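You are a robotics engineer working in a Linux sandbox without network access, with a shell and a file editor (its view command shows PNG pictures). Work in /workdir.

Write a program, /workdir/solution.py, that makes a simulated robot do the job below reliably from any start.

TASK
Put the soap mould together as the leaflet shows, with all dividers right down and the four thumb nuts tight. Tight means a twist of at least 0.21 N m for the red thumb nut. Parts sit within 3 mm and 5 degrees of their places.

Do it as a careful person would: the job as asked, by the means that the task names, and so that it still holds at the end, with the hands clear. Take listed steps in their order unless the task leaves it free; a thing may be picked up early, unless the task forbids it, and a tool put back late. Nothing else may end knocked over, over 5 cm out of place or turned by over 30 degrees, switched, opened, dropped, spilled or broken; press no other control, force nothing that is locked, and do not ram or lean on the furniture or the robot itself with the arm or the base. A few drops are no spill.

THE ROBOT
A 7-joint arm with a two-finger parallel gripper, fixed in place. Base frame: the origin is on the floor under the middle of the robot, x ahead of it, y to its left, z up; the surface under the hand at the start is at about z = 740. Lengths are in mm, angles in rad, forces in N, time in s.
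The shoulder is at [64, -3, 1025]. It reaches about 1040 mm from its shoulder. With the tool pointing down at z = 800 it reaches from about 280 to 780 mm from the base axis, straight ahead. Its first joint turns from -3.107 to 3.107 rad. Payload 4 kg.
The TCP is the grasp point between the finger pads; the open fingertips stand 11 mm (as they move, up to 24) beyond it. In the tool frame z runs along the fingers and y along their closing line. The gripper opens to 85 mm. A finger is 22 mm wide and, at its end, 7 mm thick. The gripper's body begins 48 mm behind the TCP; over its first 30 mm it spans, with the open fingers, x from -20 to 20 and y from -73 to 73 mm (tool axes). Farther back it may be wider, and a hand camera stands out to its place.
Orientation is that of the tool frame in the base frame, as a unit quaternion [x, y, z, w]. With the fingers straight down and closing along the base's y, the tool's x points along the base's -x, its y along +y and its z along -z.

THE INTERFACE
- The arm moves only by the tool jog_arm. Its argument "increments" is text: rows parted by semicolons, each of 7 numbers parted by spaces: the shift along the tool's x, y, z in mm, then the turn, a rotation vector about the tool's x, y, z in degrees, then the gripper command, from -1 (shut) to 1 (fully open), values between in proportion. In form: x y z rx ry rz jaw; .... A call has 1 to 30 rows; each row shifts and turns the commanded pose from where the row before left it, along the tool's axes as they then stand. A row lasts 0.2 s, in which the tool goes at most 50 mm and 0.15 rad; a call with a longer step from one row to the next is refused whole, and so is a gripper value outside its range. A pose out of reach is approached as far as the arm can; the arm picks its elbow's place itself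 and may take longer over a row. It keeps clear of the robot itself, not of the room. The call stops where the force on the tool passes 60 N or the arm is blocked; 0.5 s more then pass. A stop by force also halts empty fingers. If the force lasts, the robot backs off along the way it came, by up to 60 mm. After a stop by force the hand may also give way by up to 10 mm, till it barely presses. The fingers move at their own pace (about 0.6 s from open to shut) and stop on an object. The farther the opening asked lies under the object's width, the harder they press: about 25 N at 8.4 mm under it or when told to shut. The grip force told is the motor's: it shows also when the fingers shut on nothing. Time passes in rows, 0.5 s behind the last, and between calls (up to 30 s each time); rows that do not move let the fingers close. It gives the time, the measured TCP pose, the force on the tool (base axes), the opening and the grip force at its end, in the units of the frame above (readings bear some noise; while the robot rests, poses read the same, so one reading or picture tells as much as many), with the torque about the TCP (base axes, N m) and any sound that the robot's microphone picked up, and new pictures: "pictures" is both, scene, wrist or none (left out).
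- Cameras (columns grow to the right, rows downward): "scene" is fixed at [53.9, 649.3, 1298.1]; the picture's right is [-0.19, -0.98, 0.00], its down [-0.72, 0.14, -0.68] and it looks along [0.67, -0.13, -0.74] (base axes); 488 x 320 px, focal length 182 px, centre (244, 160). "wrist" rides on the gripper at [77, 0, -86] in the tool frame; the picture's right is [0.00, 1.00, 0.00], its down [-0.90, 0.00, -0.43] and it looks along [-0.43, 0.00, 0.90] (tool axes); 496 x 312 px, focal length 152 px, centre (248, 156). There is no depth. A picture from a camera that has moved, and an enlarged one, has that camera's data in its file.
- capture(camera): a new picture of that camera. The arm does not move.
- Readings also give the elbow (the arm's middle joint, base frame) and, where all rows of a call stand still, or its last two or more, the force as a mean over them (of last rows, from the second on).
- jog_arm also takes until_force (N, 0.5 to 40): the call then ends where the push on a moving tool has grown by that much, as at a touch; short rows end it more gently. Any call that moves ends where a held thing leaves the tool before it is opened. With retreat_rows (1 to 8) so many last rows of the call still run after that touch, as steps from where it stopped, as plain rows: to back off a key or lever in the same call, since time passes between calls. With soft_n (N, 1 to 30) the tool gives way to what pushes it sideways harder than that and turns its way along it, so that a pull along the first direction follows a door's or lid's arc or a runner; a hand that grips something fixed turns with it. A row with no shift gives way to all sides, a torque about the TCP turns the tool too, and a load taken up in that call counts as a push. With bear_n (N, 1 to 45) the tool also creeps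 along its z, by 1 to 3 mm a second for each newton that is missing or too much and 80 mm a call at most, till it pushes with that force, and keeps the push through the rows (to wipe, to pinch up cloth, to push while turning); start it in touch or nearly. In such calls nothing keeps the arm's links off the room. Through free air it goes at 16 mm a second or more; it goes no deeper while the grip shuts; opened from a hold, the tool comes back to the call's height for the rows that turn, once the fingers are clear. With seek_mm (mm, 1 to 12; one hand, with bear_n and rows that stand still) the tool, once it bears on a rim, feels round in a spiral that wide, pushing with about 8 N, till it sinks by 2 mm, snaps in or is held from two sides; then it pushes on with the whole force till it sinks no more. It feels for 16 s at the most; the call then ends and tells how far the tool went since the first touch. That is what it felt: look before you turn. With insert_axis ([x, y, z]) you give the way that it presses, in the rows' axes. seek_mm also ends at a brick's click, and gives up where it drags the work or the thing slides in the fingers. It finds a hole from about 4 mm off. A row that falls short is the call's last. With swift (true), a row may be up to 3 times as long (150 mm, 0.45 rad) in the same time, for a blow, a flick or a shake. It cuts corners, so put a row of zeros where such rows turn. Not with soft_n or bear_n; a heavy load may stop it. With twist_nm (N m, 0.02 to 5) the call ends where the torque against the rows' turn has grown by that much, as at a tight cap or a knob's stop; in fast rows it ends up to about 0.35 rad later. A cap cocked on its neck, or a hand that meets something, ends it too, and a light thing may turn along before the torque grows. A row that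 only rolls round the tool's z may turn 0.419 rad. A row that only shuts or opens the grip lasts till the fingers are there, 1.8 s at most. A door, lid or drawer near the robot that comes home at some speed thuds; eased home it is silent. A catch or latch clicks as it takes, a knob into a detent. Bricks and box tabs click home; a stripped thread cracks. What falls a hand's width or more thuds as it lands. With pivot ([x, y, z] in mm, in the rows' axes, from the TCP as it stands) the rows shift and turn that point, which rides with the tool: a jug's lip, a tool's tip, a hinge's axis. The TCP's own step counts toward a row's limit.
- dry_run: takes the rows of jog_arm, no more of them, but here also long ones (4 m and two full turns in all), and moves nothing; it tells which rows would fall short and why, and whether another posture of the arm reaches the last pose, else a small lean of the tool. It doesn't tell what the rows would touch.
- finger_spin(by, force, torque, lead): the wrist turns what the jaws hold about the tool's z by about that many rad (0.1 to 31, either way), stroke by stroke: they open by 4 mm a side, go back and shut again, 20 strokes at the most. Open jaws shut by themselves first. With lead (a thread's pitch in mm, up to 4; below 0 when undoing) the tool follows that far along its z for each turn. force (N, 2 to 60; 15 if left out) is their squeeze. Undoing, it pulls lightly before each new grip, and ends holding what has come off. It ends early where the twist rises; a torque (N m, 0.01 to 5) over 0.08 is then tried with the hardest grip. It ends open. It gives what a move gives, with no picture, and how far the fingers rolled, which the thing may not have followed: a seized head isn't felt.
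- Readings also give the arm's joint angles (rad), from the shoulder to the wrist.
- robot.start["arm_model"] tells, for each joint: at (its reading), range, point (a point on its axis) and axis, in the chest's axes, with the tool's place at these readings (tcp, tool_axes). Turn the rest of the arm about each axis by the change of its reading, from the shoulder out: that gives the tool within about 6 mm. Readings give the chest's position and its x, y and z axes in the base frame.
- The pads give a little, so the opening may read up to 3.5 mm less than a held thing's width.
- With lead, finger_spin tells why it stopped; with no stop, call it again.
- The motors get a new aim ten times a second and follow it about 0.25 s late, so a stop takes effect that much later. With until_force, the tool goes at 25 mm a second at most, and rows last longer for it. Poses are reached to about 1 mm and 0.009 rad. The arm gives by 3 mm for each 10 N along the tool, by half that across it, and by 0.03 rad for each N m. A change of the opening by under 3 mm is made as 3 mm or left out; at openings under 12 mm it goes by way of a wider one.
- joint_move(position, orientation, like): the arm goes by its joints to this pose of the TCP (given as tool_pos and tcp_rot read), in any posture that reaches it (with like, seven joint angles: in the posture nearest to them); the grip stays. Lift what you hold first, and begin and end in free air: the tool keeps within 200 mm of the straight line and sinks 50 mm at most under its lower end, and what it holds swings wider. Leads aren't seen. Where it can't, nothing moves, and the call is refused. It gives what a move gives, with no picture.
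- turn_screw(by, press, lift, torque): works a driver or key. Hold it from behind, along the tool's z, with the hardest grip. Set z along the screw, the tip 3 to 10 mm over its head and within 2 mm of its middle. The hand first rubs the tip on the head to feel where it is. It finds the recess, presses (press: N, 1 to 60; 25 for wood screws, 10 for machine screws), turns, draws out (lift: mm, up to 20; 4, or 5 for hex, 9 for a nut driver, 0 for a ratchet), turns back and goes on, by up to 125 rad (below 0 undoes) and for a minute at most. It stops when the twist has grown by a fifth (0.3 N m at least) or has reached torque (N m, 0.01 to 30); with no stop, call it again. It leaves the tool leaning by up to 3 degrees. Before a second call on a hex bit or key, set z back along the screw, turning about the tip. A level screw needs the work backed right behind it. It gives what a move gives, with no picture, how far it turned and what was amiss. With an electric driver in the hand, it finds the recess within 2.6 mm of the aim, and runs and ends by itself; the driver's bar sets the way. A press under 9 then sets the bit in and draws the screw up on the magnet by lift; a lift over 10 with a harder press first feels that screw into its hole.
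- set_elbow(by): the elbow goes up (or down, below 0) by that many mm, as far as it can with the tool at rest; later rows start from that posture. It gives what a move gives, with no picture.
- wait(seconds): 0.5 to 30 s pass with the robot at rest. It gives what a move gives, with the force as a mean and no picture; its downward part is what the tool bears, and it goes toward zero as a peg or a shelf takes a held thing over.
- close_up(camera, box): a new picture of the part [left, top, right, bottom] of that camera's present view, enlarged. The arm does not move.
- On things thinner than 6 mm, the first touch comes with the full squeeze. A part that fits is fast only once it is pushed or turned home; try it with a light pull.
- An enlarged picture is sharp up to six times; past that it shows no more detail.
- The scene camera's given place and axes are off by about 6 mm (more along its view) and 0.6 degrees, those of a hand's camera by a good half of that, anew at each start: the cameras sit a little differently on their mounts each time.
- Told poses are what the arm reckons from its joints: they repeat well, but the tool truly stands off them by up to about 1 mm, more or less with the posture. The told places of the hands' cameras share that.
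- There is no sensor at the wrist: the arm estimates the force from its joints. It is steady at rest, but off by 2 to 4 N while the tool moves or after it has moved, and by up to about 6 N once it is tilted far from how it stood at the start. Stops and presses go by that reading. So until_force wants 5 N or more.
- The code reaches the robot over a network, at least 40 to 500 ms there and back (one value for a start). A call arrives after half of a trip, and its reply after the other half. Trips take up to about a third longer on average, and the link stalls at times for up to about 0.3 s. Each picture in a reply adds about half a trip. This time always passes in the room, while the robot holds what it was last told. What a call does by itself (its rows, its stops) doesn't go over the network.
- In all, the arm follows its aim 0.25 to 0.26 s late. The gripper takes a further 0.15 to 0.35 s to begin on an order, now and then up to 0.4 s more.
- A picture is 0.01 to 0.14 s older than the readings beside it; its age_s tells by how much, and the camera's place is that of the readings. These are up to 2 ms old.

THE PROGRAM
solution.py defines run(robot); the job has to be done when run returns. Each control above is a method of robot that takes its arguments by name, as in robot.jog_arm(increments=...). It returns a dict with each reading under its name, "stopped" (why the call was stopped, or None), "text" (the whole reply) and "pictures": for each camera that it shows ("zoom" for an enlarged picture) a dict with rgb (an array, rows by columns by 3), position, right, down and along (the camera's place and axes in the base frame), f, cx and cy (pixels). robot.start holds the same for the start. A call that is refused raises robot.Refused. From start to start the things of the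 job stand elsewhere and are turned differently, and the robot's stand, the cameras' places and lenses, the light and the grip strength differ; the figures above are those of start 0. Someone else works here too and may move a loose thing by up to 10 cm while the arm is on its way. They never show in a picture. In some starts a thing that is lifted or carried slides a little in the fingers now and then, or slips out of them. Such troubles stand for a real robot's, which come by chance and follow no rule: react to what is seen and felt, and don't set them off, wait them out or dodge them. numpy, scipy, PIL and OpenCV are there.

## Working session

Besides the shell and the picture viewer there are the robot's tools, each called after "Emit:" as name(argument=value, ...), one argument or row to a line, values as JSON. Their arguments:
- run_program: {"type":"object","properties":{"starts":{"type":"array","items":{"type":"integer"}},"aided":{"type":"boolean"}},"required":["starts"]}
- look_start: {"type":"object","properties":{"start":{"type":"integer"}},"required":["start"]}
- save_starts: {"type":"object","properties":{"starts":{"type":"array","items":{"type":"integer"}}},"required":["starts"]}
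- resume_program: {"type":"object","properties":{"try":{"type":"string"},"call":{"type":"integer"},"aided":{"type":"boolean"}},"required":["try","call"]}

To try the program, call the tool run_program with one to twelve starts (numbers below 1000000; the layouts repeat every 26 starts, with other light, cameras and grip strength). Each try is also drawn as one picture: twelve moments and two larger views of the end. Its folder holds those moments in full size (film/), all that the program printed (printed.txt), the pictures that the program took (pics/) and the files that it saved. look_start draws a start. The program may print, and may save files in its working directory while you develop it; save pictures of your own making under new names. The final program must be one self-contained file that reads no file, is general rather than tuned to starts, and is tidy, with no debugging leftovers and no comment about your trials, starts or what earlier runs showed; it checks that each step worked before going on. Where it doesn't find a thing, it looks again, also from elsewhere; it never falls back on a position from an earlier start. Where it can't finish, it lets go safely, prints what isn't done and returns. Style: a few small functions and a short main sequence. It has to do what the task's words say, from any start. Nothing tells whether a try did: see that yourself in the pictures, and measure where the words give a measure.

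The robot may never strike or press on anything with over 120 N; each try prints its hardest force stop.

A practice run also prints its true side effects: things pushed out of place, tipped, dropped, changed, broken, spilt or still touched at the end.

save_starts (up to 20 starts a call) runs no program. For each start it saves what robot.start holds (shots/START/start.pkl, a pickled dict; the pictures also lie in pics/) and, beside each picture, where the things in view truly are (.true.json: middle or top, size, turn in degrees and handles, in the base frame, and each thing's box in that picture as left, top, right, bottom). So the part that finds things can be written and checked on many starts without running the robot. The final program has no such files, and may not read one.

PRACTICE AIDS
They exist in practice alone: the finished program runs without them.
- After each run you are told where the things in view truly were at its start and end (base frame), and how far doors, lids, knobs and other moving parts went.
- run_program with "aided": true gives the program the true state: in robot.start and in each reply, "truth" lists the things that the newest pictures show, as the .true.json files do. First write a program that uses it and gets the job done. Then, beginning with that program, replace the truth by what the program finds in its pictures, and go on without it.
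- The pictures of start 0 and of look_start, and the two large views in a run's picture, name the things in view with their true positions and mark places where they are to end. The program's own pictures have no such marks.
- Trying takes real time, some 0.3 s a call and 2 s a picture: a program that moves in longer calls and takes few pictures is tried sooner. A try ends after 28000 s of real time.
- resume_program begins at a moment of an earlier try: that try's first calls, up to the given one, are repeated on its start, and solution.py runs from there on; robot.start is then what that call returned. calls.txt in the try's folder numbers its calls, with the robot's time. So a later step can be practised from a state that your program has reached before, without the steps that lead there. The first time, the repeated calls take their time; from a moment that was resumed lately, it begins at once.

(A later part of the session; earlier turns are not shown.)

```bash
cd /workdir; cat src/40_camera.py src/50_fit.py src/60_find.py
```

```text
# ---------------------------------------------------------------- pictures

COLOURS = {  # ranges of log(red / green), of log(blue / green) and of green
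    "wood": box((0.03, 0.33), (-0.6, -0.11), (15, 256)), "blue": box((-0.8, -0.13), (0.07, 0.6), (15, 256)),
    "red": box((0.3, 2), (-0.4, 0.1), (-1, 256)), "pink": box((0.18, 0.6), (0.02, 0.3), (30, 256)),
    "white": box((-0.1, 0.14), (-0.2, 0.12), (70, 256)), "metal": box((-0.1, 0.14), (-0.17, 0.12), (40, 256))}


def camera_pose(picture):
    pose = shift(*picture["position"])
    axes = np.column_stack([picture["right"], picture["down"], picture["along"]])
    pose[:3, :3] = Rotation.from_matrix(axes).as_matrix()
    return pose


def edge_field(image, clear):
    """For each pixel a vector at twice its gradient's angle, whose length nears 1 for gradients well above clear."""
    image = cv2.GaussianBlur(image, (0, 0), 0.6)
    x, y = cv2.Sobel(image, -1, 1, 0) / 8, cv2.Sobel(image, -1, 0, 1) / 8
    field = np.dstack([(x * x - y * y).sum(2), (2 * x * y).sum(2)])
    return field / (norm(field, axis=2, keepdims=True) + np.float32(clear ** 2))


def sample(image, pixels):
    """The image's values at the pixels."""
    flat = (pixels.reshape(-1, 2) - 0.5).astype(np.float32)
    rows = np.resize(flat, (len(flat) // 256 + 1, 256, 2))
    values = cv2.remap(image, rows, None, cv2.INTER_LINEAR, borderMode=cv2.BORDER_REPLICATE)
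    return values.reshape(-1, image.shape[2])[:len(flat)].reshape(*pixels.shape[:-1], image.shape[2])


def coloured(colours, name):
    red, green, blue = np.moveaxis(np.log(colours + 20.0), -1, 0)
    return within(np.stack([red - green, blue - green, colours[..., 1]], -1), COLOURS[name])


class View:
    """One picture, with the poses of the camera and of the hand that it was taken with."""

    def __init__(self, picture, tool=None, mount=None, opening=0.0):
        self.image = np.asarray(picture["rgb"])
        self.focal, self.centre = picture["f"], np.array([picture["cx"], picture["cy"]])
        self.tool, self.opening = tool, opening
        self.pose = camera_pose(picture) if tool is None else tool @ mount

    def project(self, points):
        local = apply(inv(self.pose), points)
        depth = np.maximum(local[..., 2], 1e-3)
        return self.centre + self.focal * local[..., :2] / depth[..., None], depth

    def contains(self, pixels, margin=2):
        return ((pixels > margin) & (pixels < np.array(self.image.shape[1::-1]) - margin)).all(-1)

    def on_level(self, pixels, height):
        """The points at this height that the pixels show."""
        flat = (pixels - self.centre) / self.focal
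        rays = flat @ self.pose[:3, :2].T + self.pose[:3, 2]
        return self.pose[:3, 3] + rays * ((height - self.pose[2, 3]) / np.minimum(rays[..., 2], -0.05))[..., None]

    def colours(self, pixels):
        return sample(self.image.astype(np.float32), pixels)

    @cached_property
    def edges(self):
        return edge_field(np.log(self.image.astype(np.float32) + 20), 0.03)

    @cached_property
    def broad_edges(self):
        return cv2.GaussianBlur(self.edges, (0, 0), 1.0)

    @cached_property
    def segments(self):
        """The two ends of each straight edge in brightness or in hue."""
        logs = np.log(self.image + 20.0)
        layers = logs.mean(2) * 95 - 280, (logs[..., 0] - logs[..., 2]) * 150 + 128
        found = [cv2.createLineSegmentDetector().detect(np.clip(layer, 0, 255).astype(np.uint8))[0] for layer in layers]
        ends = np.vstack([np.zeros((0, 1, 4))] + [each for each in found if each is not None]).reshape(-1, 2, 2) + 0.5
        return ends[norm(ends[:, 1] - ends[:, 0], axis=1) > 25]


class Camera:
    """The wrist camera. Its mount starts as told and is corrected by calibration."""

    def __init__(self, arm):
        self.arm, self.picture = arm, arm.robot.start["pictures"]["wrist"]
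        self.told_mount = self.mount = inv(arm.pose) @ camera_pose(self.picture)
        self.size = np.array(np.shape(self.picture["rgb"])[1::-1])

    def tile(self, box):
        picture = self.arm.robot.close_up(camera="wrist", box=[int(round(edge)) for edge in box])["pictures"]["zoom"]
        return View(picture, camera_pose(picture) @ inv(self.told_mount), self.mount, self.arm.width)

    def centre_column(self):
        """Enlarged pictures of the strip in which a held part shows."""
        width, height = np.round(self.size / 3)
        return [self.tile([width, top, 2 * width, top + height]) for top in (0, height, 2 * height)]

    def shoot(self, points, zoom):
        """Enlarged pictures that together cover those of the points that are in the camera's field."""
        whole = View(self.picture, self.arm.pose, self.mount)
        pixels = whole.project(points)[0]
        pixels = pixels[whole.contains(pixels)]
        if not len(pixels):
            return []
        full, size = self.size, np.round(self.size / zoom)
        low, high = np.maximum(pixels.min(0) - 6, 0), np.minimum(pixels.max(0) + 6, full)
        counts = np.ceil((high - low) / size).astype(int)
        first = np.clip((low + high - counts * size) / 2, 0, np.maximum(full - counts * size, 0))
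        corners = [np.minimum(np.round(first + size * cell), full - size) for cell in np.ndindex(*counts)]
        return [self.tile(np.r_[corner, corner + size]) for corner in corners
                if ((pixels > corner) & (pixels < corner + size)).all(1).sum() >= 3]

# ---------------------------------------------------------------- fitting a part's edges to pictures

def hidden(eye, points, pose, boxes, margin):
    """Which points lie behind one of the boxes, seen from the eye."""
    eye, points = (eye - pose[:3, 3]) @ pose[:3, :3], (points - pose[:3, 3]) @ pose[:3, :3]
    walls = (boxes + np.outer([-1, 1], margin) - eye).T
    times = walls[..., None] / (points - eye + 1e-9).T[:, None, None]
    enter, leave = times.min(1).max(0), times.max(1).min(0)
    return ((enter < leave) & (enter < 1) & (leave > 0)).any(0)


def levers(frame, points, slopes):
    """Turns rates of change with a point's place into rates of change with a twist of the frame."""
    slopes = slopes @ frame[:3, :3]
    return np.concatenate([slopes, np.cross(apply(inv(frame), points)[:, None], slopes)], -1)


class Sight:
    """The edge points of a part that one view can show."""

    def __init__(self, view, part, others):
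        shape, eye = part.shape, view.pose[:3, 3]
        inside = view.contains(view.project(apply(part.pose, shape.edges[:, 0]))[0], 4)
        place, along, first, second, rounding = shape.edges[inside].transpose(1, 0, 2)
        ray = unit(apply(inv(part.pose), eye) - place)
        side, corner = unit(np.cross(along, ray)), first + second
        facing = np.array([(ray * first).sum(1), (ray * second).sum(1)])
        outward = np.where((side * corner).sum(1, keepdims=True) < 0, -side, side)
        seen = place + rounding * (np.where((facing > 0).all(0)[:, None], unit(corner), outward) - corner)
        points = apply(part.pose, seen)
        pixels, depth = view.project(points)
        axes = view.pose[:3, :3].T
        slopes = (view.focal * axes[:2] - (pixels - view.centre)[..., None] * axes[2]) / depth[:, None, None]
        directions = along @ part.pose[:3, :3].T
        forward = unit(np.einsum("nij,nj->ni", slopes, directions))
        across = forward[:, ::-1] * [1, -1]
        beyond = view.project(apply(part.pose, seen - np.array([second, first]) * shape.size))[0]
        widths = abs(((beyond - pixels) * across).sum(2)) * (facing > 0) * (first != second).any(1)
        keep = (facing.max(0) >= 0) & ~((widths > 0.3) & (widths < 3.5)).any(0)
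        keep &= (norm(np.cross(along, ray), axis=1) > 0.25) & (depth > 30)
        screens = [(part.pose, shape.boxes, [-0.05 - 0.6 * shape.rounding] * 3)]
        screens += [(other.pose, other.shape.boxes, [0.5, 0.5, -0.5]) for other in others
                    if other is not part and norm(other.pose[:3, 3] - part.pose[:3, 3]) < 260]
        if view.tool is not None:
            screens.append((view.tool, hand_boxes(view.opening)[2:], [1, -0.5, 1]))
        for screen in screens:
            if keep.any():
                keep[keep] = ~hidden(eye, points[keep], *screen)
        self.view, self.points, self.directions, self.pixels = view, points[keep], directions[keep], pixels[keep]
        self.slopes, self.along, self.across = slopes[keep], forward[keep], across[keep]
        self.scale = view.focal / np.median(depth[keep]) if keep.any() else 0

    def rates(self, frame):
        return np.einsum("ni,nij->nj", self.across, levers(frame, self.points, self.slopes))

    def support(self, frame, twists, blur):
        """How well the picture's edges agree with the part's after each of the twists."""
        field = cv2.GaussianBlur(self.view.edges, (0, 0), max(0.5, blur * self.scale))
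        moved = self.pixels[:, None] - 0.5 + np.einsum("nij,mj->nmi", levers(frame, self.points, self.slopes), twists)
        found = cv2.remap(field, moved.astype(np.float32), None, cv2.INTER_LINEAR)
        x, y = self.across.T[..., None]
        return np.maximum(found[..., 0] * (x * x - y * y) + found[..., 1] * 2 * x * y, 0).sum(0)

    def misses(self, reach):
        """Pixels from each edge point to the nearest clear edge in the picture; nan where there is none."""
        offsets = np.arange(-reach - 3, reach + 3.1, 0.5)
        line = self.pixels[:, None] + self.across[:, None] * offsets[:, None]
        strip = np.array(np.split(self.view.colours(np.vstack([line + self.along[:, None] * step
                                                               for step in (-1.5, 0, 1.5)])), 3))
        strip /= strip.mean((0, 2), keepdims=True) + 20
        slope = norm(gaussian_filter1d(strip.mean(0), 1.6, axis=1, order=1), axis=2) * 2
        skew = gaussian_filter1d(norm(strip[2] - strip[0], axis=2), 1.6, axis=1) / 3
        before, here, after = slope[:, :-2], slope[:, 1:-1], slope[:, 2:]
        peaks = (here > before) & (here >= after) & (here > 0.012) & (here > 1.3 * skew[:, 1:-1])
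        places = offsets[1:-1] + 0.25 * (after - before) / np.maximum(2 * here - before - after, 1e-9)
        merit = np.where(peaks & (abs(places) < reach), np.minimum(here, 0.08) / (1 + (2 * places / reach) ** 2), 0)
        return np.where(merit.any(1), places[np.arange(len(places)), merit.argmax(1)], np.nan)


def sights(views, group, others):
    every = [Sight(view, part, others) for view in views for part in group]
    return [sight for sight in every if len(sight.points) > 2]


def move(group, step):
    """Twists the group's first part and takes the rest along."""
    change = group[0].pose @ twist(step) @ inv(group[0].pose)
    for part in group:
        part.pose = change @ part.pose


def robust_step(rates, misses, spread, offset):
    """The step that best explains the misses, outliers aside, for unknowns with this prior spread about -offset."""
    rates, misses = rates[np.isfinite(misses)] * spread, misses[np.isfinite(misses)]
    step = np.zeros(len(spread))
    for scale in (2, 1, 0.7, 0.5, 0.5):
        weighted = rates.T / (1 + ((misses - rates @ step) / scale) ** 2)
        step = np.linalg.solve(weighted @ rates + np.eye(len(spread)),
                               weighted @ misses - offset / np.maximum(spread, 1e-9))
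    return step * spread


def search(group, views, others, span):
    """Moves the group to the best pose on ever finer grids, within the span of each of its six freedoms."""
    size = np.r_[1, 1, 1, [group[0].shape.size[0] / 3] * 3]
    while (span * size).max() > 1:
        step = max((span * size).max() / 7, 0.3)
        twists = np.array(list(itertools.product(*[np.arange(-count, count + 1) for count in
                                                   np.round(span * size / step)]))) * step / size
        scores = sum(sight.support(group[0].pose, twists, step / 2) for sight in sights(views, group, others))
        if np.any(scores):
            move(group, twists[np.argmax(scores)])
        span = np.minimum(span, 1.2 * step / size)


def fit(group, views, others, span, spread):
    """Fits a rigid group of parts to the views. Returns the share of edges found, in the direction that has least."""
    span, spread = np.array([span, spread]) * [1, 1, 1, DEG, DEG, DEG]
    search(group, views, others, span)
    start = group[0].pose
    for reach in (3, 2, 1.5):
        seen, frame = sights(views, group, others), group[0].pose
        if not seen:
            return 0.0
        rates = np.vstack([sight.rates(frame) for sight in seen])
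        misses = np.concatenate([sight.misses(reach) for sight in seen])
        step = robust_step(rates, misses, spread, gap(start, frame))
        move(group, step)
    good = abs(misses - rates @ step) < 1
    lengthwise = abs(np.vstack([sight.directions for sight in seen]) @ frame[:3, 0]) > 0.7
    return min(good[kind].sum() / (kind.sum() + 2) for kind in (lengthwise, ~lengthwise))


def calibrate(camera, board, views):
    """Corrects the camera's mount, together with the board's pose, from views of the board from all sides."""
    spread = np.r_[4, 4, 4, [0.5 * DEG] * 3, 20, 20, 20, 0, 0, 5 * DEG]
    for reach in (12, 8, 5, 3, 2, 2):
        seen = sights(views, [board], [])
        rates = np.vstack([np.c_[-sight.rates(sight.view.pose), sight.rates(board.pose)] for sight in seen])
        misses = np.concatenate([sight.misses(reach) for sight in seen])
        step = robust_step(rates, misses, spread, np.r_[gap(camera.told_mount, camera.mount), np.zeros(6)])
        camera.mount, board.pose = camera.mount @ twist(step[:6]), board.pose @ twist(step[6:])
        for view in views:
            view.pose = view.tool @ camera.mount
    return np.mean(abs(misses - rates @ step) < 1)
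# ---------------------------------------------------------------- finding parts

def agreement(views, points, directions, faces=None):
    """For each point on an edge, the summed agreement of the views with it, and how many of them see it."""
    total, count = np.zeros((2, *points.shape[:-1]))
    for view in views:
        pixels, depth = view.project(points)
        seen = view.contains(pixels) & (depth > 30)
        if faces is not None and seen.any():
            seen[seen] = (np.einsum("nij,nj->ni", faces[seen], view.pose[:3, 3] - points[seen]) >= 0).any(1)
        if seen.any():
            x, y = unit(view.project(points[seen] + directions[seen])[0] - pixels[seen]).T
            found = sample(view.broad_edges, pixels[seen])
            total[seen] += np.maximum(found[:, 0] * (y * y - x * x) - found[:, 1] * 2 * x * y, 0)
            count[seen] += 1
    return total, count


def rate(views, poses, edges):
    """For each pose how well the views show these edges; those along the part and the others count alike."""
    turned = np.einsum("mij,nkj->mnki", poses[:, :3, :3], edges[:, :4])
    total, count = agreement(views, turned[:, :, 0] + poses[:, None, :3, 3], turned[:, :, 1], turned[:, :, 2:])
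    lengthwise = abs(edges[:, 1, 0]) > 0.7
    return np.mean([total[:, kind].sum(1) / (count[:, kind].sum(1) + kind.sum() / 2)
                    for kind in (lengthwise, ~lengthwise) if kind.any()], 0)


def lines(views, colour, heights):
    """The ends of straight edges in space that have the colour on one side, the clearest first."""
    shares, found = np.linspace(0.05, 0.95, 7), []
    first, last = np.indices((len(heights),) * 2).reshape(2, -1, 1)
    levels = np.round(first + (last - first) * shares).astype(int)
    for view in views:
        ends = view.segments
        pixels = ends[:, :1] + (ends[:, 1:] - ends[:, :1]) * shares[:, None]
        across = unit(ends[:, 1:] - ends[:, :1])[..., ::-1] * [2.5, -2.5]
        keep = coloured(view.colours(np.array([pixels - across, pixels + across])), colour).mean(2).max(0) > 0.55
        points = view.on_level(pixels[keep, :, None], heights)
        directions = np.broadcast_to(unit(points[:, -1:] - points[:, :1]), points.shape)
        elsewhere = [other for other in views if norm(other.pose[:3, 3] - view.pose[:3, 3]) > 20]
        for line, total, count in zip(points, *agreement(elsewhere, points, directions)):
            scores = total[range(7), levels].sum(1) / (count[range(7), levels].sum(1) + 7)
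            start, end = line[0, levels[:, 0]], line[-1, levels[:, -1]]
            length = norm(end - start, axis=1)
            best = np.argmax(scores * (abs(end - start)[:, 2] < 0.7 * length))
            found.append((scores[best] * min(length[best], 120) ** 0.5, start[best], end[best]))
    return [line[1:] for line in sorted(found, key=lambda line: -line[0])]


def box_guesses(shape, views, heights, rolls):
    """Rated poses of a box-like part that has one of its long edges on a line in the pictures."""
    outline, tried = Shape("", shape.size, "").block().edges[::2], []
    for start, end in lines(views, shape.colour, heights):
        length, along = norm(end - start), unit(end - start)
        if len(tried) == 60:
            break
        if length > shape.size[0] + 8 or any((norm(apply(old, [start, end]) * [0.03, 1, 1], axis=1) < 1.8).all() for old in tried):
            continue
        frame = shift(*(start + end) / 2) @ turn(z=np.arctan2(along[1], along[0])) @ turn(y=-np.arcsin(along[2]))
        tried.append(inv(frame))
        poses = np.array([frame @ turn(x=roll) @ shift(y=side * shape.size[1] / 2) for roll in rolls for side in (-1, 1)])
        stretch = outline[abs(outline[:, 1, 0]) > 0.7].copy()
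        stretch[:, 0, 0] *= length / shape.size[0]
        slack = (shape.size[0] - length) / 2 + 6
        for pose in poses[np.argsort(-rate(views, poses, stretch))[:1 + (len(rolls) > 1)]]:
            slid = np.array([pose @ shift(x) for x in np.arange(-slack, slack, 2.0)])
            scores = rate(views, slid, outline)
            yield scores.max(), slid[scores.argmax()]


def blobs(view, colour):
    """The outlines of the patches of a colour."""
    mask = coloured(cv2.GaussianBlur(view.image, (0, 0), 1), colour).astype(np.uint8)
    return [each[:, 0] + 0.5 for each in cv2.findContours(mask, cv2.RETR_EXTERNAL, cv2.CHAIN_APPROX_NONE)[0] if len(each) > 20]


def nut_guesses(shape, views, heights, rolls):
    """Rated poses of a nut at each red patch of about its size."""
    turns = [np.eye(4)] + [turn(z=angle) @ turn(x=np.pi / 2) for angle in np.arange(0, 180, 15) * DEG if len(rolls) > 1]
    for view in views:
        for outline in blobs(view, shape.colour):
            if 15 < np.ptp(view.on_level(outline, heights[0]), axis=0).max() < 70:
                middles = view.on_level((outline.min(0) + outline.max(0)) / 2, heights - shape.size[2] / 2)
                poses = np.array([shift(*middle) @ each @ shift(z=shape.size[2] / 2) for middle in middles for each in turns])
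                scores = rate(views, poses, shape.edges)
                yield scores.max(), poses[scores.argmax()]


def colour_share(part, views, others):
    """How much of the part shows in its own colour."""
    hits = [False]
    for view in views:
        points = part.core
        points = points[within(apply(inv(part.pose), points), part.shape.boxes) | (part.shape is NUT)]
        for other in others:
            points = points[~hidden(view.pose[:3, 3], points, other.pose, other.shape.boxes, [0] * 3)]
        points = points[~hidden(view.pose[:3, 3], points, view.tool, hand_boxes(view.opening)[2:], [0] * 3)]
        pixels = view.project(points)[0]
        hits += list(coloured(view.colours(pixels[view.contains(pixels)]), part.shape.colour))
    return np.mean(hits)


def find(shape, wanted, views, others, heights, rolls=(0,)):
    """Up to so many parts of the shape besides the others, with a top edge at these heights and at these rolls."""
    level, found, tried = len(rolls) == 1, [], []
    lean, spin = 0 if level else 3, 0 if shape is NUT else 2
    flips = [np.eye(4)] + [HALF_TURN] * ("wall" in shape.name)
    flips += [shift(z=-shape.size[2]) @ DOWN] * ("divider" in shape.name and not level)
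    guesses = (nut_guesses if shape is NUT else box_guesses)(shape, views, np.array(heights, float), rolls)
    for score, pose in sorted(guesses, key=lambda guess: -guess[0]):
        guess = Part(shape, pose)
        if len(found) == wanted or len(tried) == wanted + 8:
            break
        if guess.clashes(others + found) or any(norm(guess.middle - old) < 4 for old in tried):
            continue
        tried.append(guess.middle)
        parts = [Part(shape, pose @ flip) for flip in flips]
        qualities = [fit([part], views, others + found, [3, 2, 0, 0, 0, spin / 2], [3, 3, 0.5 + lean, lean, lean, spin]) for part in parts]
        best = parts[np.argmax(qualities)]
        share = colour_share(best, views, others + found)
        if max(qualities) > 0.4 and share > 0.35 and score * max(qualities) > 0.2:
            found.append(best)
    return found
```

```bash
cd /workdir; cat src/70_bench.py src/75_plan.py
```

```text
# ---------------------------------------------------------------- knowing where things are

TABLE = 740.0


class Bench:
    """The robot, and what it knows of the things on the table."""

    def __init__(self, robot):
        self.arm = Arm(robot)
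        self.camera = Camera(self.arm)
        self.board = Part(BOARD, shift(*self.arm.pose[:2, 3], TABLE + BOARD.size[2]))
        self.holders, self.loose, self.seated = [], [], {}
        self.held = self.hold = self.origin = None

    @property
    def table(self):
        return self.board.pose[2, 3] - BOARD.size[2]

    @property
    def mould(self):
        return [self.board, *self.seated.values()]

    @property
    def parts(self):
        return self.mould + self.holders + self.loose

    def missing(self, shape):
        return sum(kind is shape for kind, _ in SEATS) - sum(part.shape is shape for part in self.parts)

    def travel(self, goal):
        """Goes to the tool pose above all parts, and short of the leaflet behind the board."""
        arm = self.arm
        hanging = 40
        if max(tilt(goal), tilt(arm.pose)) > 35 * DEG:
            hanging = norm(apply(self.hold, self.held.shape.bounds), axis=1).max() if self.held else 70
        height = max(part.outline[:, 2].max() for part in self.parts if part is not self.held) + hanging + 42
        near = norm(goal[:2, 3] - arm.pose[:2, 3]) < 120 and norm(gap(goal, arm.pose)[3:]) < 30 * DEG
        arm.go(*arm.route(goal, height, np.inf if near else norm(self.board.middle[:2] - arm.shoulder[:2]) - 40))


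def find_pad(bench):
    """Places the board by its pink pad, if the camera shows all of that."""
    view = bench.camera.tile([0, 0, *bench.camera.size])
    for outline in blobs(view, "pink"):
        points = view.on_level(outline, bench.board.pose[2, 3])[:, :2].astype(np.float32)
        middle, sides, angle = cv2.minAreaRect(points)
        if max(sides) > 90 and cv2.contourArea(points) > 6000:
            bench.board.pose = shift(*middle, bench.board.pose[2, 3]) @ turn(z=(angle + 90 * (sides[0] < sides[1])) * DEG)
            return np.allclose(sorted(sides), (135, 180), rtol=0.08)
    return None


def find_board(bench):
    """Looks round for the board, and then at it from above."""
    arm, board = bench.arm, bench.board
    first = arm.bearing(arm.pose[:3, 3])
    for swing in (0, -50, 50, -100, 100):
        arm.go(*arm.route(arm.cartesian([430, first + swing * DEG, TABLE + 360, 0, 0, 0, 0]), TABLE + 350))
        for _ in range(3):
            if find_pad(bench) is None:
                break
            above = shift(*board.middle) @ turn(z=arm.bearing(board.middle)) @ shift(-110, 0, 330) @ DOWN
            arm.go(*arm.route(arm.in_reach(above), TABLE + 330))
            if find_pad(bench):
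                if np.sin(arm.bearing(board.middle) - heading(board.pose)) < 0:
                    board.pose = board.pose @ HALF_TURN
                return
    raise Trouble("the board is not to be seen")


def calibrate_camera(bench):
    arm, board, views = bench.arm, bench.board, []
    for facing, lean, back in ((-130, 0, 0), (-60, 0, 180), (0, -30, 0), (60, 0, 180), (130, 0, 0)):
        foot = shift(*board.pose[:3, 3]) @ turn(z=arm.bearing(board.middle)) @ shift(-back)
        tool = foot @ turn(z=facing * DEG) @ turn(y=lean * DEG) @ shift(-70, 0, 210) @ DOWN
        bench.travel(arm.in_reach(tool, board.middle))
        views += bench.camera.shoot(board.outline, 2)
        if facing == -130:
            fit([board], views, [], [10, 10, 0, 0, 0, 4], [10, 10, 0, 0, 0, 4])
    return calibrate(bench.camera, board, views) > 0.8


def prepare(bench):
    bench.arm.grip(85)
    bench.arm.straighten()
    for _ in range(3):
        find_board(bench)
        if calibrate_camera(bench):
            return
    raise Trouble("the camera could not be calibrated on the board")


def panorama(bench, swing):
    """Views of the whole table, from places that are turned by the swing about the robot."""
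    arm, views = bench.arm, []
    width, height = bench.camera.size / 3
    places = [(380, angle, 0) for angle in (-42, 0, 42)] + [(620, angle, -15) for angle in (42, 14, -14, -42)]
    for radius, angle, lean in places:
        bearing = arm.bearing(bench.board.middle) + (angle + swing) * DEG
        bench.travel(arm.in_reach(arm.cartesian([radius, bearing, bench.table + 345, 0, 0, lean * DEG, 0])))
        views += [bench.camera.tile([left, top, left + width, top + height])
                  for left in (width / 2, width * 1.5) for top in (0, height)]
    return views


def views_over(bench, middle, facing, points, places):
    """Views of the points from places above the middle, with the camera's side of the hand facing that way."""
    arm, views = bench.arm, []
    tools = [shift(*middle) @ turn(z=facing) @ shift(ahead - 70, aside, 180) @ DOWN for ahead, aside in places]
    for tool in sorted(tools, key=lambda tool: norm(tool[:3, 3] - arm.pose[:3, 3])):
        bench.travel(arm.in_reach(tool, middle))
        views += bench.camera.shoot(points, 3)
    return views


def refit(bench, part, views, span, lean=0.0):
    """Fits a part that may have shifted by the span, and tipped by the lean."""
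    spin = 0 if part.shape is NUT else span / 2
    upward = abs(part.pose[2, :3])
    return fit([part], views, bench.parts, np.r_[span * (1 - upward), spin * upward],
               np.r_[span * (1 - upward) + (0.1 + lean) * upward, spin * upward + lean * (1 - upward)])


def refit_mould(bench, views, span):
    return fit(bench.mould, views, bench.parts, [span, span, 0, 0, 0, span / 2], [span, span, 0.1, 0.01, 0.01, span / 2])


def track_mould(bench, views):
    """Follows the board, with all that sits on it, to where the views show it."""
    board = bench.board
    if refit_mould(bench, views, 8) > 0.5:
        return
    for found in find(BOARD, 1, views, [], [board.pose[2, 3]]):
        change = min((gap(board.pose, found.pose @ side) for side in (np.eye(4), HALF_TURN)), key=lambda six: abs(six[5]))
        move(bench.mould, change)
    if refit_mould(bench, views, 3) < 0.4:
        raise Trouble("the board is not to be seen")


def survey(bench, swing=0):
    """Looks over the whole table and finds the parts that are not yet in the mould."""
    views = panorama(bench, swing)
    track_mould(bench, views)
    bench.loose = [part for part in bench.loose if refit(bench, part, views, 2) > 0.5]
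    for shape, top in STANDING.items():
        if bench.missing(shape):
            bench.loose += find(shape, bench.missing(shape), views, bench.mould + bench.loose, [bench.table + top])
    dividers = [part for part in bench.loose if "divider" in part.shape.name]
    if len(dividers) == 4 and not bench.holders:
        middle = np.mean([part.middle[:2] for part in dividers], 0)
        bench.holders = [Part(HOLDER, shift(*middle, bench.table + 22) @ turn(z=heading(dividers[0].pose)) @ QUARTER_TURN)]
    return views


def search_lost(bench, shape, views):
    """Finds parts however they lie, and makes sure of each from close by."""
    heights, rolls = bench.table + np.arange(2, 110, 2), np.arange(0, 360, 6) * DEG
    for part in find(shape, bench.missing(shape), views, bench.parts, heights, rolls):
        close = views_over(bench, part.middle, bench.arm.bearing(part.middle), part.outline, ((-50, -70), (-50, 70), (50, 0)))
        if refit(bench, part, views + close, 3, lean=3) > 0.4:
            bench.loose.append(part)


def review(bench, index, part):
    """Looks whether the part is in its seat, and counts it as seated if so."""
    board = bench.board
    views = views_over(bench, board.pose[:3, 3], heading(board.pose) + np.pi / 2, board.outline, ((0, -70), (0, 70)))
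    track_mould(bench, views)
    for each in bench.mould:
        refit(bench, each, views, 0.9)
    if refit(bench, part, views, 2, lean=1) < 0.35:
        raise Trouble(f"the {part.shape.name} is not where it was put")
    if (part.error(board.pose @ SEATS[index][1]) < [2.5, 2.5, 1.5]).all():
        bench.loose.remove(part)
        bench.seated[index] = part
# ---------------------------------------------------------------- planning a grasp

Plan = namedtuple("Plan", "cost pose tool width opening goal")
HOPELESS = 200


def distances(points, boxes):
    """Distance from each point to the nearest box, below zero inside it."""
    outside = np.maximum(boxes[:, 0] - points[:, None], points[:, None] - boxes[:, 1])
    return (norm(np.maximum(outside, 0), axis=2) + np.minimum(outside.max(2), 0)).min(1)


def clearance(bench, tool, opening, parts):
    """The least distance between the hand and the table or the parts."""
    hand = hand_boxes(opening)
    corners = apply(tool, [corner for each in hand for corner in itertools.product(*each.T)])
    least = corners[:, 2].min() - bench.table
    for part in parts:
        if least > -1 and norm(part.middle - tool[:3, 3]) < (450 if tilt(tool) > 35 * DEG else 300):
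            least = min(least, distances(apply(inv(tool), part.outline), hand).min(),
                        distances(apply(inv(part.pose), corners), part.shape.boxes).min())
    return least


def grasps(shape):
    """Tool poses in the part's frame, each with the width between the pads and a cost."""
    length, thickness, height = shape.size
    sides = [(np.eye(4), thickness, height)]
    if height > 20:
        sides += [(shift(0, side * thickness / 2, -height / 2) @ turn(x=-side * np.pi / 2), height, thickness) for side in (-1, 1)]
    offsets = [offset for offset in range(-105, 106, 15) if abs(offset) < length / 2 - 10]
    pitches = np.radians([0] if shape is NUT else [0, -12, 12, -24, 24, -40, 40])
    for (side, width, room), offset, pitch in itertools.product(sides, offsets, pitches):
        cost = abs(offset) / 30 + (offset / 25) ** 2 + abs(pitch) / (16 * DEG)
        deepest = room - min(1.5, room / 6) - 11 * abs(np.sin(pitch))
        for depth in [30, 22] if deepest > 30 else [deepest] if deepest > 0.48 * room else []:
            for facing in [np.eye(4)] if shape is NUT else [np.eye(4), HALF_TURN]:
                tip = side @ shift(offset, 0, -depth) @ facing @ turn(y=pitch) @ DOWN
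                yield tip @ shift(z=-fingertip(width)), width, cost + 2 * (depth == 22)


def awkwardness(arm, tool, lean_price):
    """A cost for a tool pose that is tilted, out of reach or near the end of a wrist joint's range."""
    if tilt(tool) > 95 * DEG:
        return HOPELESS
    leant = arm.in_reach(tool)
    angles = abs(arm.wrist_angles(leant)) / DEG
    cramped = tilt(tool) > 35 * DEG and norm((arm.wrist(tool) - arm.shoulder)[:2]) < arm.span[0] + 30
    return (tilt(tool) / (32 * DEG) + lean_price * norm(gap(tool, leant)[3:]) / DEG
            + np.maximum(angles - [125, 100, 125], 0).sum() / 8 + HOPELESS * (cramped or (angles > [160, 114, 171]).any()))


def plan(bench, part, goals):
    """The best way to take the part and bring it to one of the goals, which are poses on the board."""
    arm, shape, options = bench.arm, part.shape, []
    others = [other for other in bench.parts if other is not part]
    poses = [part.pose @ same for same in symmetries(shape)]
    for grasp, width, cost in grasps(shape):
        takes = [(awkwardness(arm, pose @ grasp, 0.4 if shape is LONG_WALL else 1.5), pose) for pose in poses]
        for take_cost, pose in [take for take in takes if take[0] < HOPELESS]:
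            for goal in goals:
                put = bench.board.pose @ goal @ grasp
                put_cost = awkwardness(arm, raised(put, shape.size[2] + 10), 0 if shape is NUT else 5)
                options.append((cost + take_cost + put_cost, pose, pose @ grasp, width, put, goal))
    best = Plan(HOPELESS, *[None] * 5)
    for cost, pose, take, width, put, goal in sorted(options, key=lambda option: option[0]):
        if cost >= best.cost:
            break
        tool = arm.in_reach(take)
        opening = min(width + 10 + 35 * abs(tool[:3, 2] @ take[:3, 1]), 85)
        room = clearance(bench, tool, opening, bench.parts)
        room = min(room, clearance(bench, put, width + 10, others) + 1.5) if room > -1 else room
        cost += 3 * max(3 - room, 0) + HOPELESS * (room < -1) + 200 * abs(tool[:3, 2] @ take[:3, 0]) * (shape is NUT)
        if cost < best.cost:
            best = Plan(cost, pose, tool, width, opening, goal)
    return best


def rests(bench, shape):
    """Poses on the board in which a fallen part can be stood up for a better grasp."""
    length, thickness, height = shape.size
    poses = []
    if 0 in bench.seated and height > 20:
        poses += [shift(0, -77.5, 50 + height) @ turn(z=angle * DEG) for angle in range(0, 360, 15) if 25 < angle % 90 < 65]
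    if shape is LONG_WALL:
        poses += [turn(z=angle * DEG) @ shift(height / 2, 0, length / 2) @ turn(y=np.pi / 2) for angle in range(0, 360, 20)]
    return poses
```

```bash
cd /workdir; cat src/80_work.py src/90_main.py; cat dev/debug.py; cat dev/showfit.py dev/data.py
```

```text
# ---------------------------------------------------------------- handling the parts

GUIDES = {SHORT_WALL: {LONG_WALL: (96, 4)}, WHITE: {SHORT_WALL: (22.5, 2)}, BLUE: {LONG_WALL: (30, 4), WHITE: (30, 0)}}
NUDGES = [(0, 0), (0, 0.7), (0, -0.7), (0.8, 0), (-0.8, 0), (0.8, 0.8), (-0.8, -0.8), (0.8, -0.8), (-0.8, 0.8), (0, 1.5), (0, -1.5)]
TIGHT = 0.3


def inspect(bench, part, span):
    if refit(bench, part, bench.camera.shoot(part.outline, 3 if span > 4 else 2), span) < 0.35:
        raise Trouble(f"the {part.shape.name} is not where it was")


def in_pads(shape, hold):
    """The pose in the tool frame that a part takes once the pads have squared it up."""
    middle = apply(hold, shape.bounds.mean(0))
    across = hold[:3, np.argmax(abs(hold[1, :3]))]
    axis = np.cross(across * np.sign(across[1]), [0, 1, 0])
    return shift(*middle * [1, 0, 1]) @ turn(*unit(axis) * np.arcsin(norm(axis))) @ shift(*-middle) @ hold


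def grasp(bench, part, goals):
    """Looks at the part, grips it, and returns the goal that the grip was chosen for."""
    arm, name = bench.arm, part.shape.name
    way = plan(bench, part, goals)
    above = way.tool @ shift(z=-110) if tilt(way.tool) > 35 * DEG else raised(way.tool, 120)
    bench.travel(arm.in_reach(above, part.middle))
    inspect(bench, part, 7)
    way = plan(bench, part, goals)
    if way.cost >= HOPELESS:
        raise Trouble(f"the fingers cannot get at the {name}")
    part.pose, hold = way.pose, inv(way.tool) @ way.pose
    arm.grip(way.opening)
    bench.travel(arm.in_reach(way.tool @ shift(z=-90), part.middle))
    blocked = arm.feel(arm.in_reach(way.tool @ shift(z=-42)), force=8, step=6)
    inspect(bench, part, 2)
    tool = part.pose @ inv(hold)
    if blocked or arm.feel(arm.in_reach(tool @ shift(z=-34)), force=8) or arm.feel(tool, force=8, step=4):
        raise Trouble(f"the fingers met something at the {name}")
    arm.grip(0)
    if abs(arm.width - way.width + 1) > 3:
        raise Trouble(f"the fingers missed the {name}")
    bench.held, bench.hold, bench.origin = part, in_pads(part.shape, inv(arm.pose) @ part.pose), part.pose
    fit_hold(bench, bench.camera.centre_column(), [1.1, 1.1, 0, 0, 0, 0], [0.5, 0.5, 0.2, 0.05, 0.1, 0.3])
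    return way.goal


def fit_hold(bench, views, span, spread):
    """Fits the held part to the views; the span and the spread are in the tool's axes."""
    part, tool = bench.held, views[0].tool
    part.pose = tool @ bench.hold
    span, spread = (np.reshape([span, spread], (2, 2, 3)) @ abs(bench.hold[:3, :3])).reshape(2, 6)
    free = [1, 1, 1, 0, 0, 0] if part.shape is NUT else 1
    quality = fit([part], views, [], span * free, spread * free)
    bench.hold = inv(tool) @ part.pose
    return quality


def check_hold(bench):
    """Measures how the part has slid or swivelled between the pads."""
    views, part = bench.camera.centre_column(), bench.held
    tool, before = views[0].tool, bench.hold
    down = unit(-tool[2, :3] * [1, 0, 1])
    slides, swivels = np.meshgrid(np.arange(-8, 30, 0.5), np.arange(-12, 12.1, 0.5) * (part.shape is not NUT))
    holds = np.array([shift(*down * slide + [0, 0, 9]) @ turn(y=swivel * DEG) @ shift(z=-9) @ before
                      for slide, swivel in zip(slides.flat, swivels.flat)])
    eye, points = views[0].pose[:3, 3], apply(tool @ before, part.shape.edges[:, 0])
    shown = ~hidden(eye, points, tool @ before, part.shape.boxes, [-0.4] * 3)
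    shown &= ~hidden(eye, points, tool, hand_boxes(bench.arm.width)[2:], [1, -0.5, 1])
    odds = 1 - 0.1 * (abs(slides) > 0.4) - 0.15 * (abs(swivels) > 0.4)
    bench.hold = holds[np.argmax(rate(views, tool @ holds, part.shape.edges[shown]) * odds.ravel())]
    if fit_hold(bench, views, [1.5, 0, 0, 0, 0, 0], [0.7, 0.05, 0.5, 0.02, 0.2, 0.02]) < 0.25:
        bench.hold = before
        raise Trouble(f"the {part.shape.name} has moved in the fingers")


def lift(bench, height=30):
    """Draws the held part up between the planes of the pads."""
    arm = bench.arm
    up = arm.pose[2, :3] * [1, tilt(arm.pose) > 35 * DEG, 1]
    arm.go(arm.in_reach(arm.pose @ shift(*unit(up) * height)), step=8)


def let_go(bench):
    arm, part = bench.arm, bench.held
    part.pose, bench.held = arm.pose @ bench.hold, None
    arm.grip(arm.gripped + 10 if arm.gripped else arm.jaw)
    arm.go(arm.in_reach(arm.pose @ shift(z=-45)), step=10)


def bring_over(bench, pose, height):
    """Carries the held part to that height over the pose, and measures how it is held by now."""
    bench.travel(bench.arm.in_reach(raised(pose, height) @ inv(bench.hold)))
    check_hold(bench)


def lower(bench, pose, heights, step):
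    """Lowers the held part over the pose from height to height. Returns whether it met something."""
    arm = bench.arm
    return any(arm.feel(arm.in_reach(raised(pose, height) @ inv(bench.hold)), force=6, step=step) for height in heights)


def set_down(bench, pose):
    try:
        bring_over(bench, pose, 60)
    except Trouble:
        if bench.arm.width < bench.arm.gripped - 2.5:
            raise
    lower(bench, pose, (25, 5), 3) or lower(bench, pose, [-0.5], 1)
    let_go(bench)


def measure_seat(bench, seat, span):
    """The pose that the held part has to take: over its posts, or in line with the grooves as they stand."""
    shape, views = bench.held.shape, bench.camera.shoot(bench.board.outline, 2)
    bench.held.pose = bench.arm.pose @ bench.hold
    if refit_mould(bench, views, span) < 0.4:
        raise Trouble("the board is not where it was")
    goal, grooves, along = bench.board.pose @ seat, [], []
    for guide in bench.seated.values():
        if guide.shape in GUIDES.get(shape, ()):
            fit([guide], views, bench.parts, [0] * 6, [0.3, 0.3, 0, 0, 0, 0.1])
            x, y = GUIDES[shape][guide.shape]
            grooves.append(min(apply(inv(goal) @ guide.pose, [[x, y, 0], [-x, y, 0]]), key=lambda point: abs(point[1])))
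            along += [grooves[-1][0]] * (guide.shape is WHITE)
    if not grooves:
        return goal
    slope, across = np.polyfit(*np.transpose(grooves)[:2], 1)
    return goal @ shift(np.mean(along or 0), across) @ turn(z=slope)


def insert(bench, seat, rest=0.5):
    """Lowers the held part till it is that far above its seat, and tries beside the aim where it meets something."""
    part = bench.held
    entry = (50 if part.shape in GUIDES else POST_HEIGHT) - seat[2, 3] + part.shape.size[2]
    bring_over(bench, bench.board.pose @ seat, POST_HEIGHT + 35 - seat[2, 3] + part.shape.size[2])
    lower(bench, measure_seat(bench, seat, 8), [entry + 10], 4)
    check_hold(bench)
    goal, height = measure_seat(bench, seat, 2), entry + 6
    for along, across in NUDGES:
        aim = goal @ shift(along, across)
        bench.arm.go(bench.arm.in_reach(raised(aim, height) @ inv(bench.hold)), step=4)
        stages = [stage for stage in (entry + 2, entry - 6, 28, 18) if rest + 3 < stage < height - 1]
        lower(bench, aim, sorted(stages, reverse=True) + [rest], 1.3)
        check_hold(bench)
        height = part.error(goal)[2]
        if height < rest + 1.2:
            return
        height += 2
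    raise Trouble(f"the {part.shape.name} does not go in")


def tighten(bench):
    arm = bench.arm
    for _ in range(8):
        arm.read(arm.robot.finger_spin(by=31, force=15, torque=TIGHT, lead=1))
        arm.jaw, arm.gripped = arm.width, 0.0
        if "torque asked for" in (arm.reply["stopped"] or ""):
            return
    raise Trouble("the thumb nut does not get tight")


def on_board(bench, part):
    return (abs(apply(inv(bench.board.pose), part.core)[:, :2]) < BOARD.size[:2] / 2).all(1).any()


def fit_next(bench, index):
    """Brings a part to this seat, or else a fallen part to where it can be taken better."""
    shape, seat = SEATS[index]
    if shape is NUT:
        seat = seat @ turn(z=bench.arm.bearing((bench.board.pose @ seat)[:3, 3]) - heading(bench.board.pose) + np.pi / 2)
    parts = [part for part in bench.loose if part.shape is shape]
    parts = [part for part in parts if on_board(bench, part)] or parts
    if not parts:
        raise Trouble(f"the {shape.name} is not to be found")
    for goals in ([seat], rests(bench, shape)):
        cost, part = min(((plan(bench, part, goals).cost, part) for part in parts), key=lambda pair: pair[0])
        if cost < HOPELESS:
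            break
    else:
        raise Trouble(f"the fingers cannot get at the {shape.name}")
    goal = grasp(bench, part, goals)
    lift(bench)
    if goal is not seat:
        return set_down(bench, bench.board.pose @ goal)
    insert(bench, seat, 7 if shape is NUT else 0.5)
    if shape is NUT:
        tighten(bench)
    let_go(bench)
    review(bench, index, part)


def free_hand(bench):
    """Puts back what the hand still holds, and lifts the hand clear."""
    arm, part = bench.arm, bench.held
    try:
        if part and arm.gripped and arm.width > arm.gripped - 2.5:
            lift(bench, 60)
            set_down(bench, bench.origin)
    except Trouble:
        pass
    if bench.held:
        bench.held.pose, bench.held = arm.pose @ bench.hold, None
    arm.grip(max(arm.jaw, arm.width + 10))
    arm.follow([arm.in_reach(arm.pose @ shift(z=-45))], step=10)
    arm.follow(arm.route(arm.in_reach(arm.cartesian([400, arm.bearing(arm.pose[:3, 3]), bench.table + 350, 0, 0, 0, 0])), bench.table + 350))


def look_again(bench, swing):
    """Finds all parts anew after something has slipped, fallen or been moved."""
    spot = np.r_[bench.arm.pose[:2, 3], bench.table + 30]
    free_hand(bench)
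    bench.arm.grip(85)
    bench.arm.straighten()
    views = survey(bench, swing)
    lost = [shape for shape in STANDING if bench.missing(shape)]
    if lost:
        around = spot + np.array(list(itertools.product(range(-150, 151, 30), range(-150, 151, 30), [0])))
        views += views_over(bench, spot + [0, 0, 40], bench.arm.bearing(spot), around, ((-50, -70), (-50, 70), (50, 0)))
    for shape in lost:
        search_lost(bench, shape, views)
# ---------------------------------------------------------------- the job

def fill_seat(bench, index):
    for swing in (0, 0, 14, -14, 35, -35, 0, 0):
        try:
            fit_next(bench, index)
        except (Trouble, bench.arm.robot.Refused) as trouble:
            print(f"Looking again: {trouble}.")
            look_again(bench, swing)
        if index in bench.seated:
            return
    raise Trouble(f"the {SEATS[index][0].name} could not be fitted")


def run(robot):
    bench = Bench(robot)
    try:
        prepare(bench)
        survey(bench)
        for index in range(len(SEATS)):
            fill_seat(bench, index)
    except (Trouble, robot.Refused) as trouble:
        undone = [shape.name for index, (shape, _) in enumerate(SEATS) if index not in bench.seated]
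        print(f"Stopped: {trouble}. Not in place: {', '.join(undone)}.")
    free_hand(bench)
import pickle,time,traceback
np.set_printoptions(suppress=True,linewidth=200,precision=2)
U=np.array([1,1,1,DEG,DEG,DEG]);B=[None];T0=time.time();CALLS=[0];NOW=[0];NFIT=[0];TRUTH=[[]];EVENTS=[]
LOGFILE=open('log.txt','w',buffering=1);FITS=open('fits.pkl','wb')
def say(*a): print(f'[{NOW[0]:.0f} c{CALLS[0]}]',*a,file=LOGFILE)
def event(*a): say('EVENT',*a);EVENTS.append(f'[{NOW[0]:.0f}] '+' '.join(map(str,a)))
def rec(views): return [dict(call=v.call,pose=v.pose,tool=v.tool,opening=v.opening,focal=v.focal,centre=v.centre) for v in views]
def plist(P): return [(p.shape.name,p.pose) for p in P]
def dump(**k): pickle.dump(k,FITS);FITS.flush();NFIT[0]+=1
def hook(name,owner=None):
    def deco(f):
        orig=getattr(owner,name) if owner else globals()[name]
        def w(*a,**k): return f(orig,*a,**k)
        if owner: setattr(owner,name,w)
        else: globals()[name]=w
    return deco
@hook('tile',Camera)
def _(o,self,box):
    v=o(self,box);v.call=CALLS[0];return v
@hook('fit')
def _(o,group,views,others,span,spread):
    part=group[0];g0=plist(group);p0=part.pose;q=o(group,views,others,span,spread)
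    if np.max(span)>1 or q<.4: say('  fit',NFIT[0],part.shape.name,'q%.2f'%q,gap(p0,part.pose)/U,'n',len(views))
    dump(kind='fit',shape=part.shape.name,p0=p0,p1=part.pose,group=g0,views=rec(views),others=plist([x for x in others if x is not part]),span=span,spread=spread,q=q)
    return q
def nearest_truth(part):
    T=[t for t in TRUTH[0] if t['name'].split()[-1]==part.shape.name.split()[-1] and t['name'].split()[0] in part.shape.name+'red']
    return min(T,key=lambda t:norm(part.middle-t['centre'])) if T else None
@hook('check_hold')
def _(o,bench):
    h0=bench.hold;c0=CALLS[0];TRUTH[0]=[]
    try: o(bench)
    finally:
        p=Part(bench.held.shape,bench.arm.pose@bench.hold);t=nearest_truth(p);R=bench.arm.pose[:3,:3];d=gap(h0,bench.hold)/U
        err=(np.array(t['centre'])-p.middle)@R if t else None
        say('  HOLD',NFIT[0],p.shape.name,'changed',d,'true-est',err,t and (t['tilt'],t['foot_top_z']))
        if norm(d[:3])>1.5 or abs(d[4])>1 or (t and norm(err)>2.2): event('hold',p.shape.name,'changed',d[[0,2,4]].round(1),'err',err if err is None else err.round(1))
        dump(kind='hold',shape=p.shape.name,h0=h0,h1=bench.hold,views=rec(COLUMN[0]),truth=t,width=bench.arm.width)
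COLUMN=[None]
@hook('centre_column',Camera)
def _(o,self):
    COLUMN[0]=o(self);return COLUMN[0]
@hook('feel',Arm)
def _(o,self,*poses,**k):
    r=o(self,*poses,**k);say('  feel',k,r,'left',(poses[-1][:3,3]-self.pose[:3,3]),(gap(self.pose,poses[-1])/U)[3:],'F',self.reply['force'],'w',self.width);return r
@hook('go',Arm)
def _(o,self,*poses,**k):
    o(self,*poses,**k);g=gap(self.pose,poses[-1])/U
    if norm(g[:3])>3 or norm(g[3:])>2: event('short',g.round(1),self.reply['joint angles'],self.reply['text'][-200:])
@hook('grip',Arm)
def _(o,self,w):
    o(self,w);say('  grip',round(w,1),self.width,self.reply['gripper_force'],'F',self.reply['force'],'J',self.reply['joint angles'],'pred',self.wrist_angles(self.pose))
@hook('plan')
def _(o,bench,part,goals):
    t=time.time();w=o(bench,part,goals)
    say('  plan',part.shape.name,len(goals),'cost %.1f'%w.cost,*([] if w.pose is None else['w',w.width,'open %.0f'%w.opening,(gap(w.pose@DOWN,w.tool)/U).round(),'tilt %.0f'%(tilt(w.tool)/DEG)]),'%.1fs'%(time.time()-t));return w
@hook('review')
def _(o,bench,index,part):
    TRUTH[0]=[]
    try: o(bench,index,part)
    finally:
        t=nearest_truth(part);e=min((gap(bench.board.pose@SEATS[index][1],part.pose@s)/U for s in symmetries(part.shape)),key=norm)
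        say('PLACED',index,part.shape.name,index in bench.seated,e,t and t['foot_top_z'])
        if index not in bench.seated or norm(e[:3])>1.5: event('placed',index,part.shape.name,index in bench.seated,e.round(1))
@hook('fit_next')
def _(o,bench,index):
    save_state(bench,index);say('PART',index,SEATS[index][0].name)
    try: o(bench,index)
    except Exception as e:
        event('trouble',index,str(e)[:100]);say(traceback.format_exc()[-600:] if not isinstance(e,Trouble) else [f.name for f in traceback.extract_tb(e.__traceback__) if f.name not in('w','_')]);raise
@hook('search_lost')
def _(o,bench,shape,views):
    T=[t for t in TRUTH[0] if t['name'].split()[-1]==shape.name.split()[-1]];T=list({tuple(t['centre']):t for t in T}.values())
    dump(kind='lost',shape=shape.name,views=rec(views),parts=plist(bench.parts),truth=T,table=bench.table,missing=bench.missing(shape));n=len(bench.loose);i=NFIT[0]-1
    o(bench,shape,views)
    event('lost',i,shape.name,'found',[(p.middle.round(),p.pose[2,:3].round(2),(p.middle-nearest_truth(p)['centre']).round(1) if nearest_truth(p) else None) for p in bench.loose[n:]])
    say('   truth',T)
@hook('survey')
def _(o,bench,*a):
    TRUTH[0]=[];r=o(bench,*a);say('SURVEY missing',{s.name:bench.missing(s) for s in STANDING if bench.missing(s)});return r
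@hook('calibrate')
def _(o,camera,board,views):
    q=o(camera,board,views);say('cal',q,gap(camera.told_mount,camera.mount)/U,board.pose[:3,3]);return q
def watch(robot):
    for name in('jog_arm','finger_spin','joint_move','wait','close_up','capture','set_elbow','dry_run'):
        def w(f=getattr(robot,name),name=name,**k):
            CALLS[0]+=1;r=f(**k);NOW[0]=r.get('time_s',NOW[0])
            if name=='close_up': TRUTH[0]=TRUTH[0]+r.get('truth',[]);return r
            tail=r['text'].split('chest axes')[-1].split('\n',1)[-1].split('truth')[0][:400].replace('\n',' | ')
            if name=='finger_spin': say('  spin',r['tool_pos'],r['ft_torque'],tail)
            elif any(x in r['text'].lower() for x in('thud','click','crack','sound','slid','slip','left the')): event('text',tail[:120])
            elif r['stopped'] and 'as much as was asked' not in r['stopped']: event('stop',r['stopped'][:120])
            return r
        setattr(robot,name,w)
SH={s.name:s for s in(BOARD,LONG_WALL,SHORT_WALL,WHITE,BLUE,BAR,NUT,HOLDER)}
def save_state(b,index):
    st={k:v for k,v in b.arm.robot.start.items() if k!='pictures'};st['pictures']=dict(wrist=b.arm.robot.start['pictures']['wrist'])
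    pickle.dump(dict(index=index,board=b.board.pose,holders=plist(b.holders),loose=plist(b.loose),seated={k:(p.shape.name,p.pose) for k,p in b.seated.items()},mount=b.camera.mount,jaw=b.arm.jaw,start=st,calls=CALLS[0]),open(f'state{CALLS[0]}.pkl','wb'))
def load_state(robot,name):
    d=pickle.load(open(name,'rb'));now=robot.start;robot.start=d['start'];b=Bench(robot);b.arm.read(now);mk=lambda L:[Part(SH[n],p) for n,p in L]
    b.board.pose=d['board'];b.holders=mk(d['holders']);b.loose=mk(d['loose']);b.seated={k:mk([v])[0] for k,v in d['seated'].items()};b.camera.mount=d['mount'];b.arm.jaw=d['jaw']
    return b,d['index']
_print=print
def print(*a,**k):
    if 'file' in k: _print(*a,**k)
    else: say('PRINT',*a)
def finish(b):
    _print('\n'.join(e[:170] for e in EVENTS[:14]));_print('seated',sorted(b.seated),'sim',NOW[0],'real',round(time.time()-T0))
def run(robot):
    watch(robot)
    if RESUME: b,first=load_state(robot,RESUME)
    else: b,first=Bench(robot),0
    B[0]=b
    try:
        if not RESUME: prepare(b);survey(b)
        for index in range(first,LAST): fill_seat(b,index)
    except (Trouble,robot.Refused) as e: event('STOPPED',e)
    except Exception: _print(traceback.format_exc()[-700:])
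    free_hand(b);finish(b)
RESUME=None;LAST=14
from data import *
exec(src('1','2','3','4','5','6','7','8'))
SH={s.name:s for s in(BOARD,LONG_WALL,SHORT_WALL,WHITE,BLUE,BAR,NUT,HOLDER)}
def rundir(run): return glob.glob(f'/workdir/runs/{run}')[0]
def get(run):
    L=[];f=open(rundir(run)+'/fits.pkl','rb')
    while 1:
        try: L.append(pickle.load(f));L[-1]['dir']=rundir(run)
        except (EOFError,pickle.UnpicklingError): return L
import functools,os
@functools.cache
def picmap(d):
    calls=[int(l.split()[0]) for l in open(d+'/calls.txt') if 'close_up' in l]
    pics=sorted(glob.glob(d+'/pics/*_zoom.png'),key=lambda p:int(os.path.basename(p).split('_')[0]))
    return dict(zip(calls[::-1],pics[::-1]))
def views(f):
    V=[]
    for x in f['views']:
        v=View.__new__(View);v.__dict__.update(x);v.image=cv2.imread(picmap(f['dir'])[x['call']])[...,::-1].copy();V.append(v)
    return V
def parts(L): return [Part(SH[n],p) for n,p in L]
if __name__=='__main__':
    up=int(sys.argv[1]);ims=[]
    for a in sys.argv[2:]:
        if '_' in a: L=get(a);continue
        f=L[int(a.rstrip('b'))];V=views(f)
        if f['kind']=='hold':
            p=Part(SH[f['shape']],V[0].tool@f['h0' if 'b' in a else 'h1']);ims+=[np.vstack([overlay(v,[p],globals(),[p],up)[:,130*up:366*up] for v in V])]
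        else:
            p=Part(SH[f['shape']],f['p0' if 'b' in a else 'p1']);O=parts(f['others'])
            ims+=[overlay(v,O+[p],globals(),[p],up) for v in V if len(Sight(v,p,O).points)>2]
    sheet(ims,'/workdir/v1.png',min(len(ims),8 if f['kind']=='hold' else 4//up if up>1 else 3))
import pickle,glob,sys,numpy as np,cv2
np.set_printoptions(suppress=True,linewidth=200,precision=2)
def src(*parts):
    import glob
    return "\n\n".join(open(f).read() for p in parts for f in sorted(glob.glob(f'/workdir/src/{p}*')))
def path(s):
    c=[f for f in sorted(glob.glob(f'/workdir/runs/01[0-3]_start{s}/survey.pkl')) if '010_start7' not in f]
    return c[-1]
def load(s,View):
    d=pickle.load(open(path(s),'rb'))
    for k in('cal','survey'):
        o=[]
        for x in d[k]:
            v=View.__new__(View);v.__dict__.update(x);o.append(v)
        d[k]=o
    return d
def truth_parts(T,g):
    names={'soap mould board':'BOARD','long mould wall':'LONG_WALL','short mould wall':'SHORT_WALL','white divider':'WHITE','blue divider':'BLUE','clamp bar':'BAR','red thumb nut':'NUT','divider holder':'HOLDER'}
    out=[]
    for t in T:
        if t['name'] in names:
            z=760 if 'board' in t['name'] else t['foot_top_z'][1]
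            out.append(g['Part'](g[names[t['name']]],g['shift'](*t['centre'][:2],z)@g['turn'](z=np.radians(t['yaw']))))
    return out
class Cam: pass
def overlay(view,parts,g,show=None,up=2):
    im=cv2.resize(view.image,None,fx=up,fy=up,interpolation=cv2.INTER_CUBIC).copy()
    for p in (show or parts):
        s=g['Sight'](view,p,parts)
        if len(s.points)<1: continue
        m=s.misses(2)
        for px,mm in zip(s.pixels,m):
            c=(255,0,0) if not np.isfinite(mm) else (0,255,0) if abs(mm)<1 else (255,255,0)
            cv2.circle(im,(int((px[0]*up-.5)*16),int((px[1]*up-.5)*16)),20,c,-1,cv2.LINE_AA,4)
    return im
def sheet(ims,name,cols=2):
    ims=list(ims)
    while len(ims)%cols: ims.append(ims[0]*0)
    cv2.imwrite(name,np.vstack([np.hstack(ims[i:i+cols]) for i in range(0,len(ims),cols)])[...,::-1])
```

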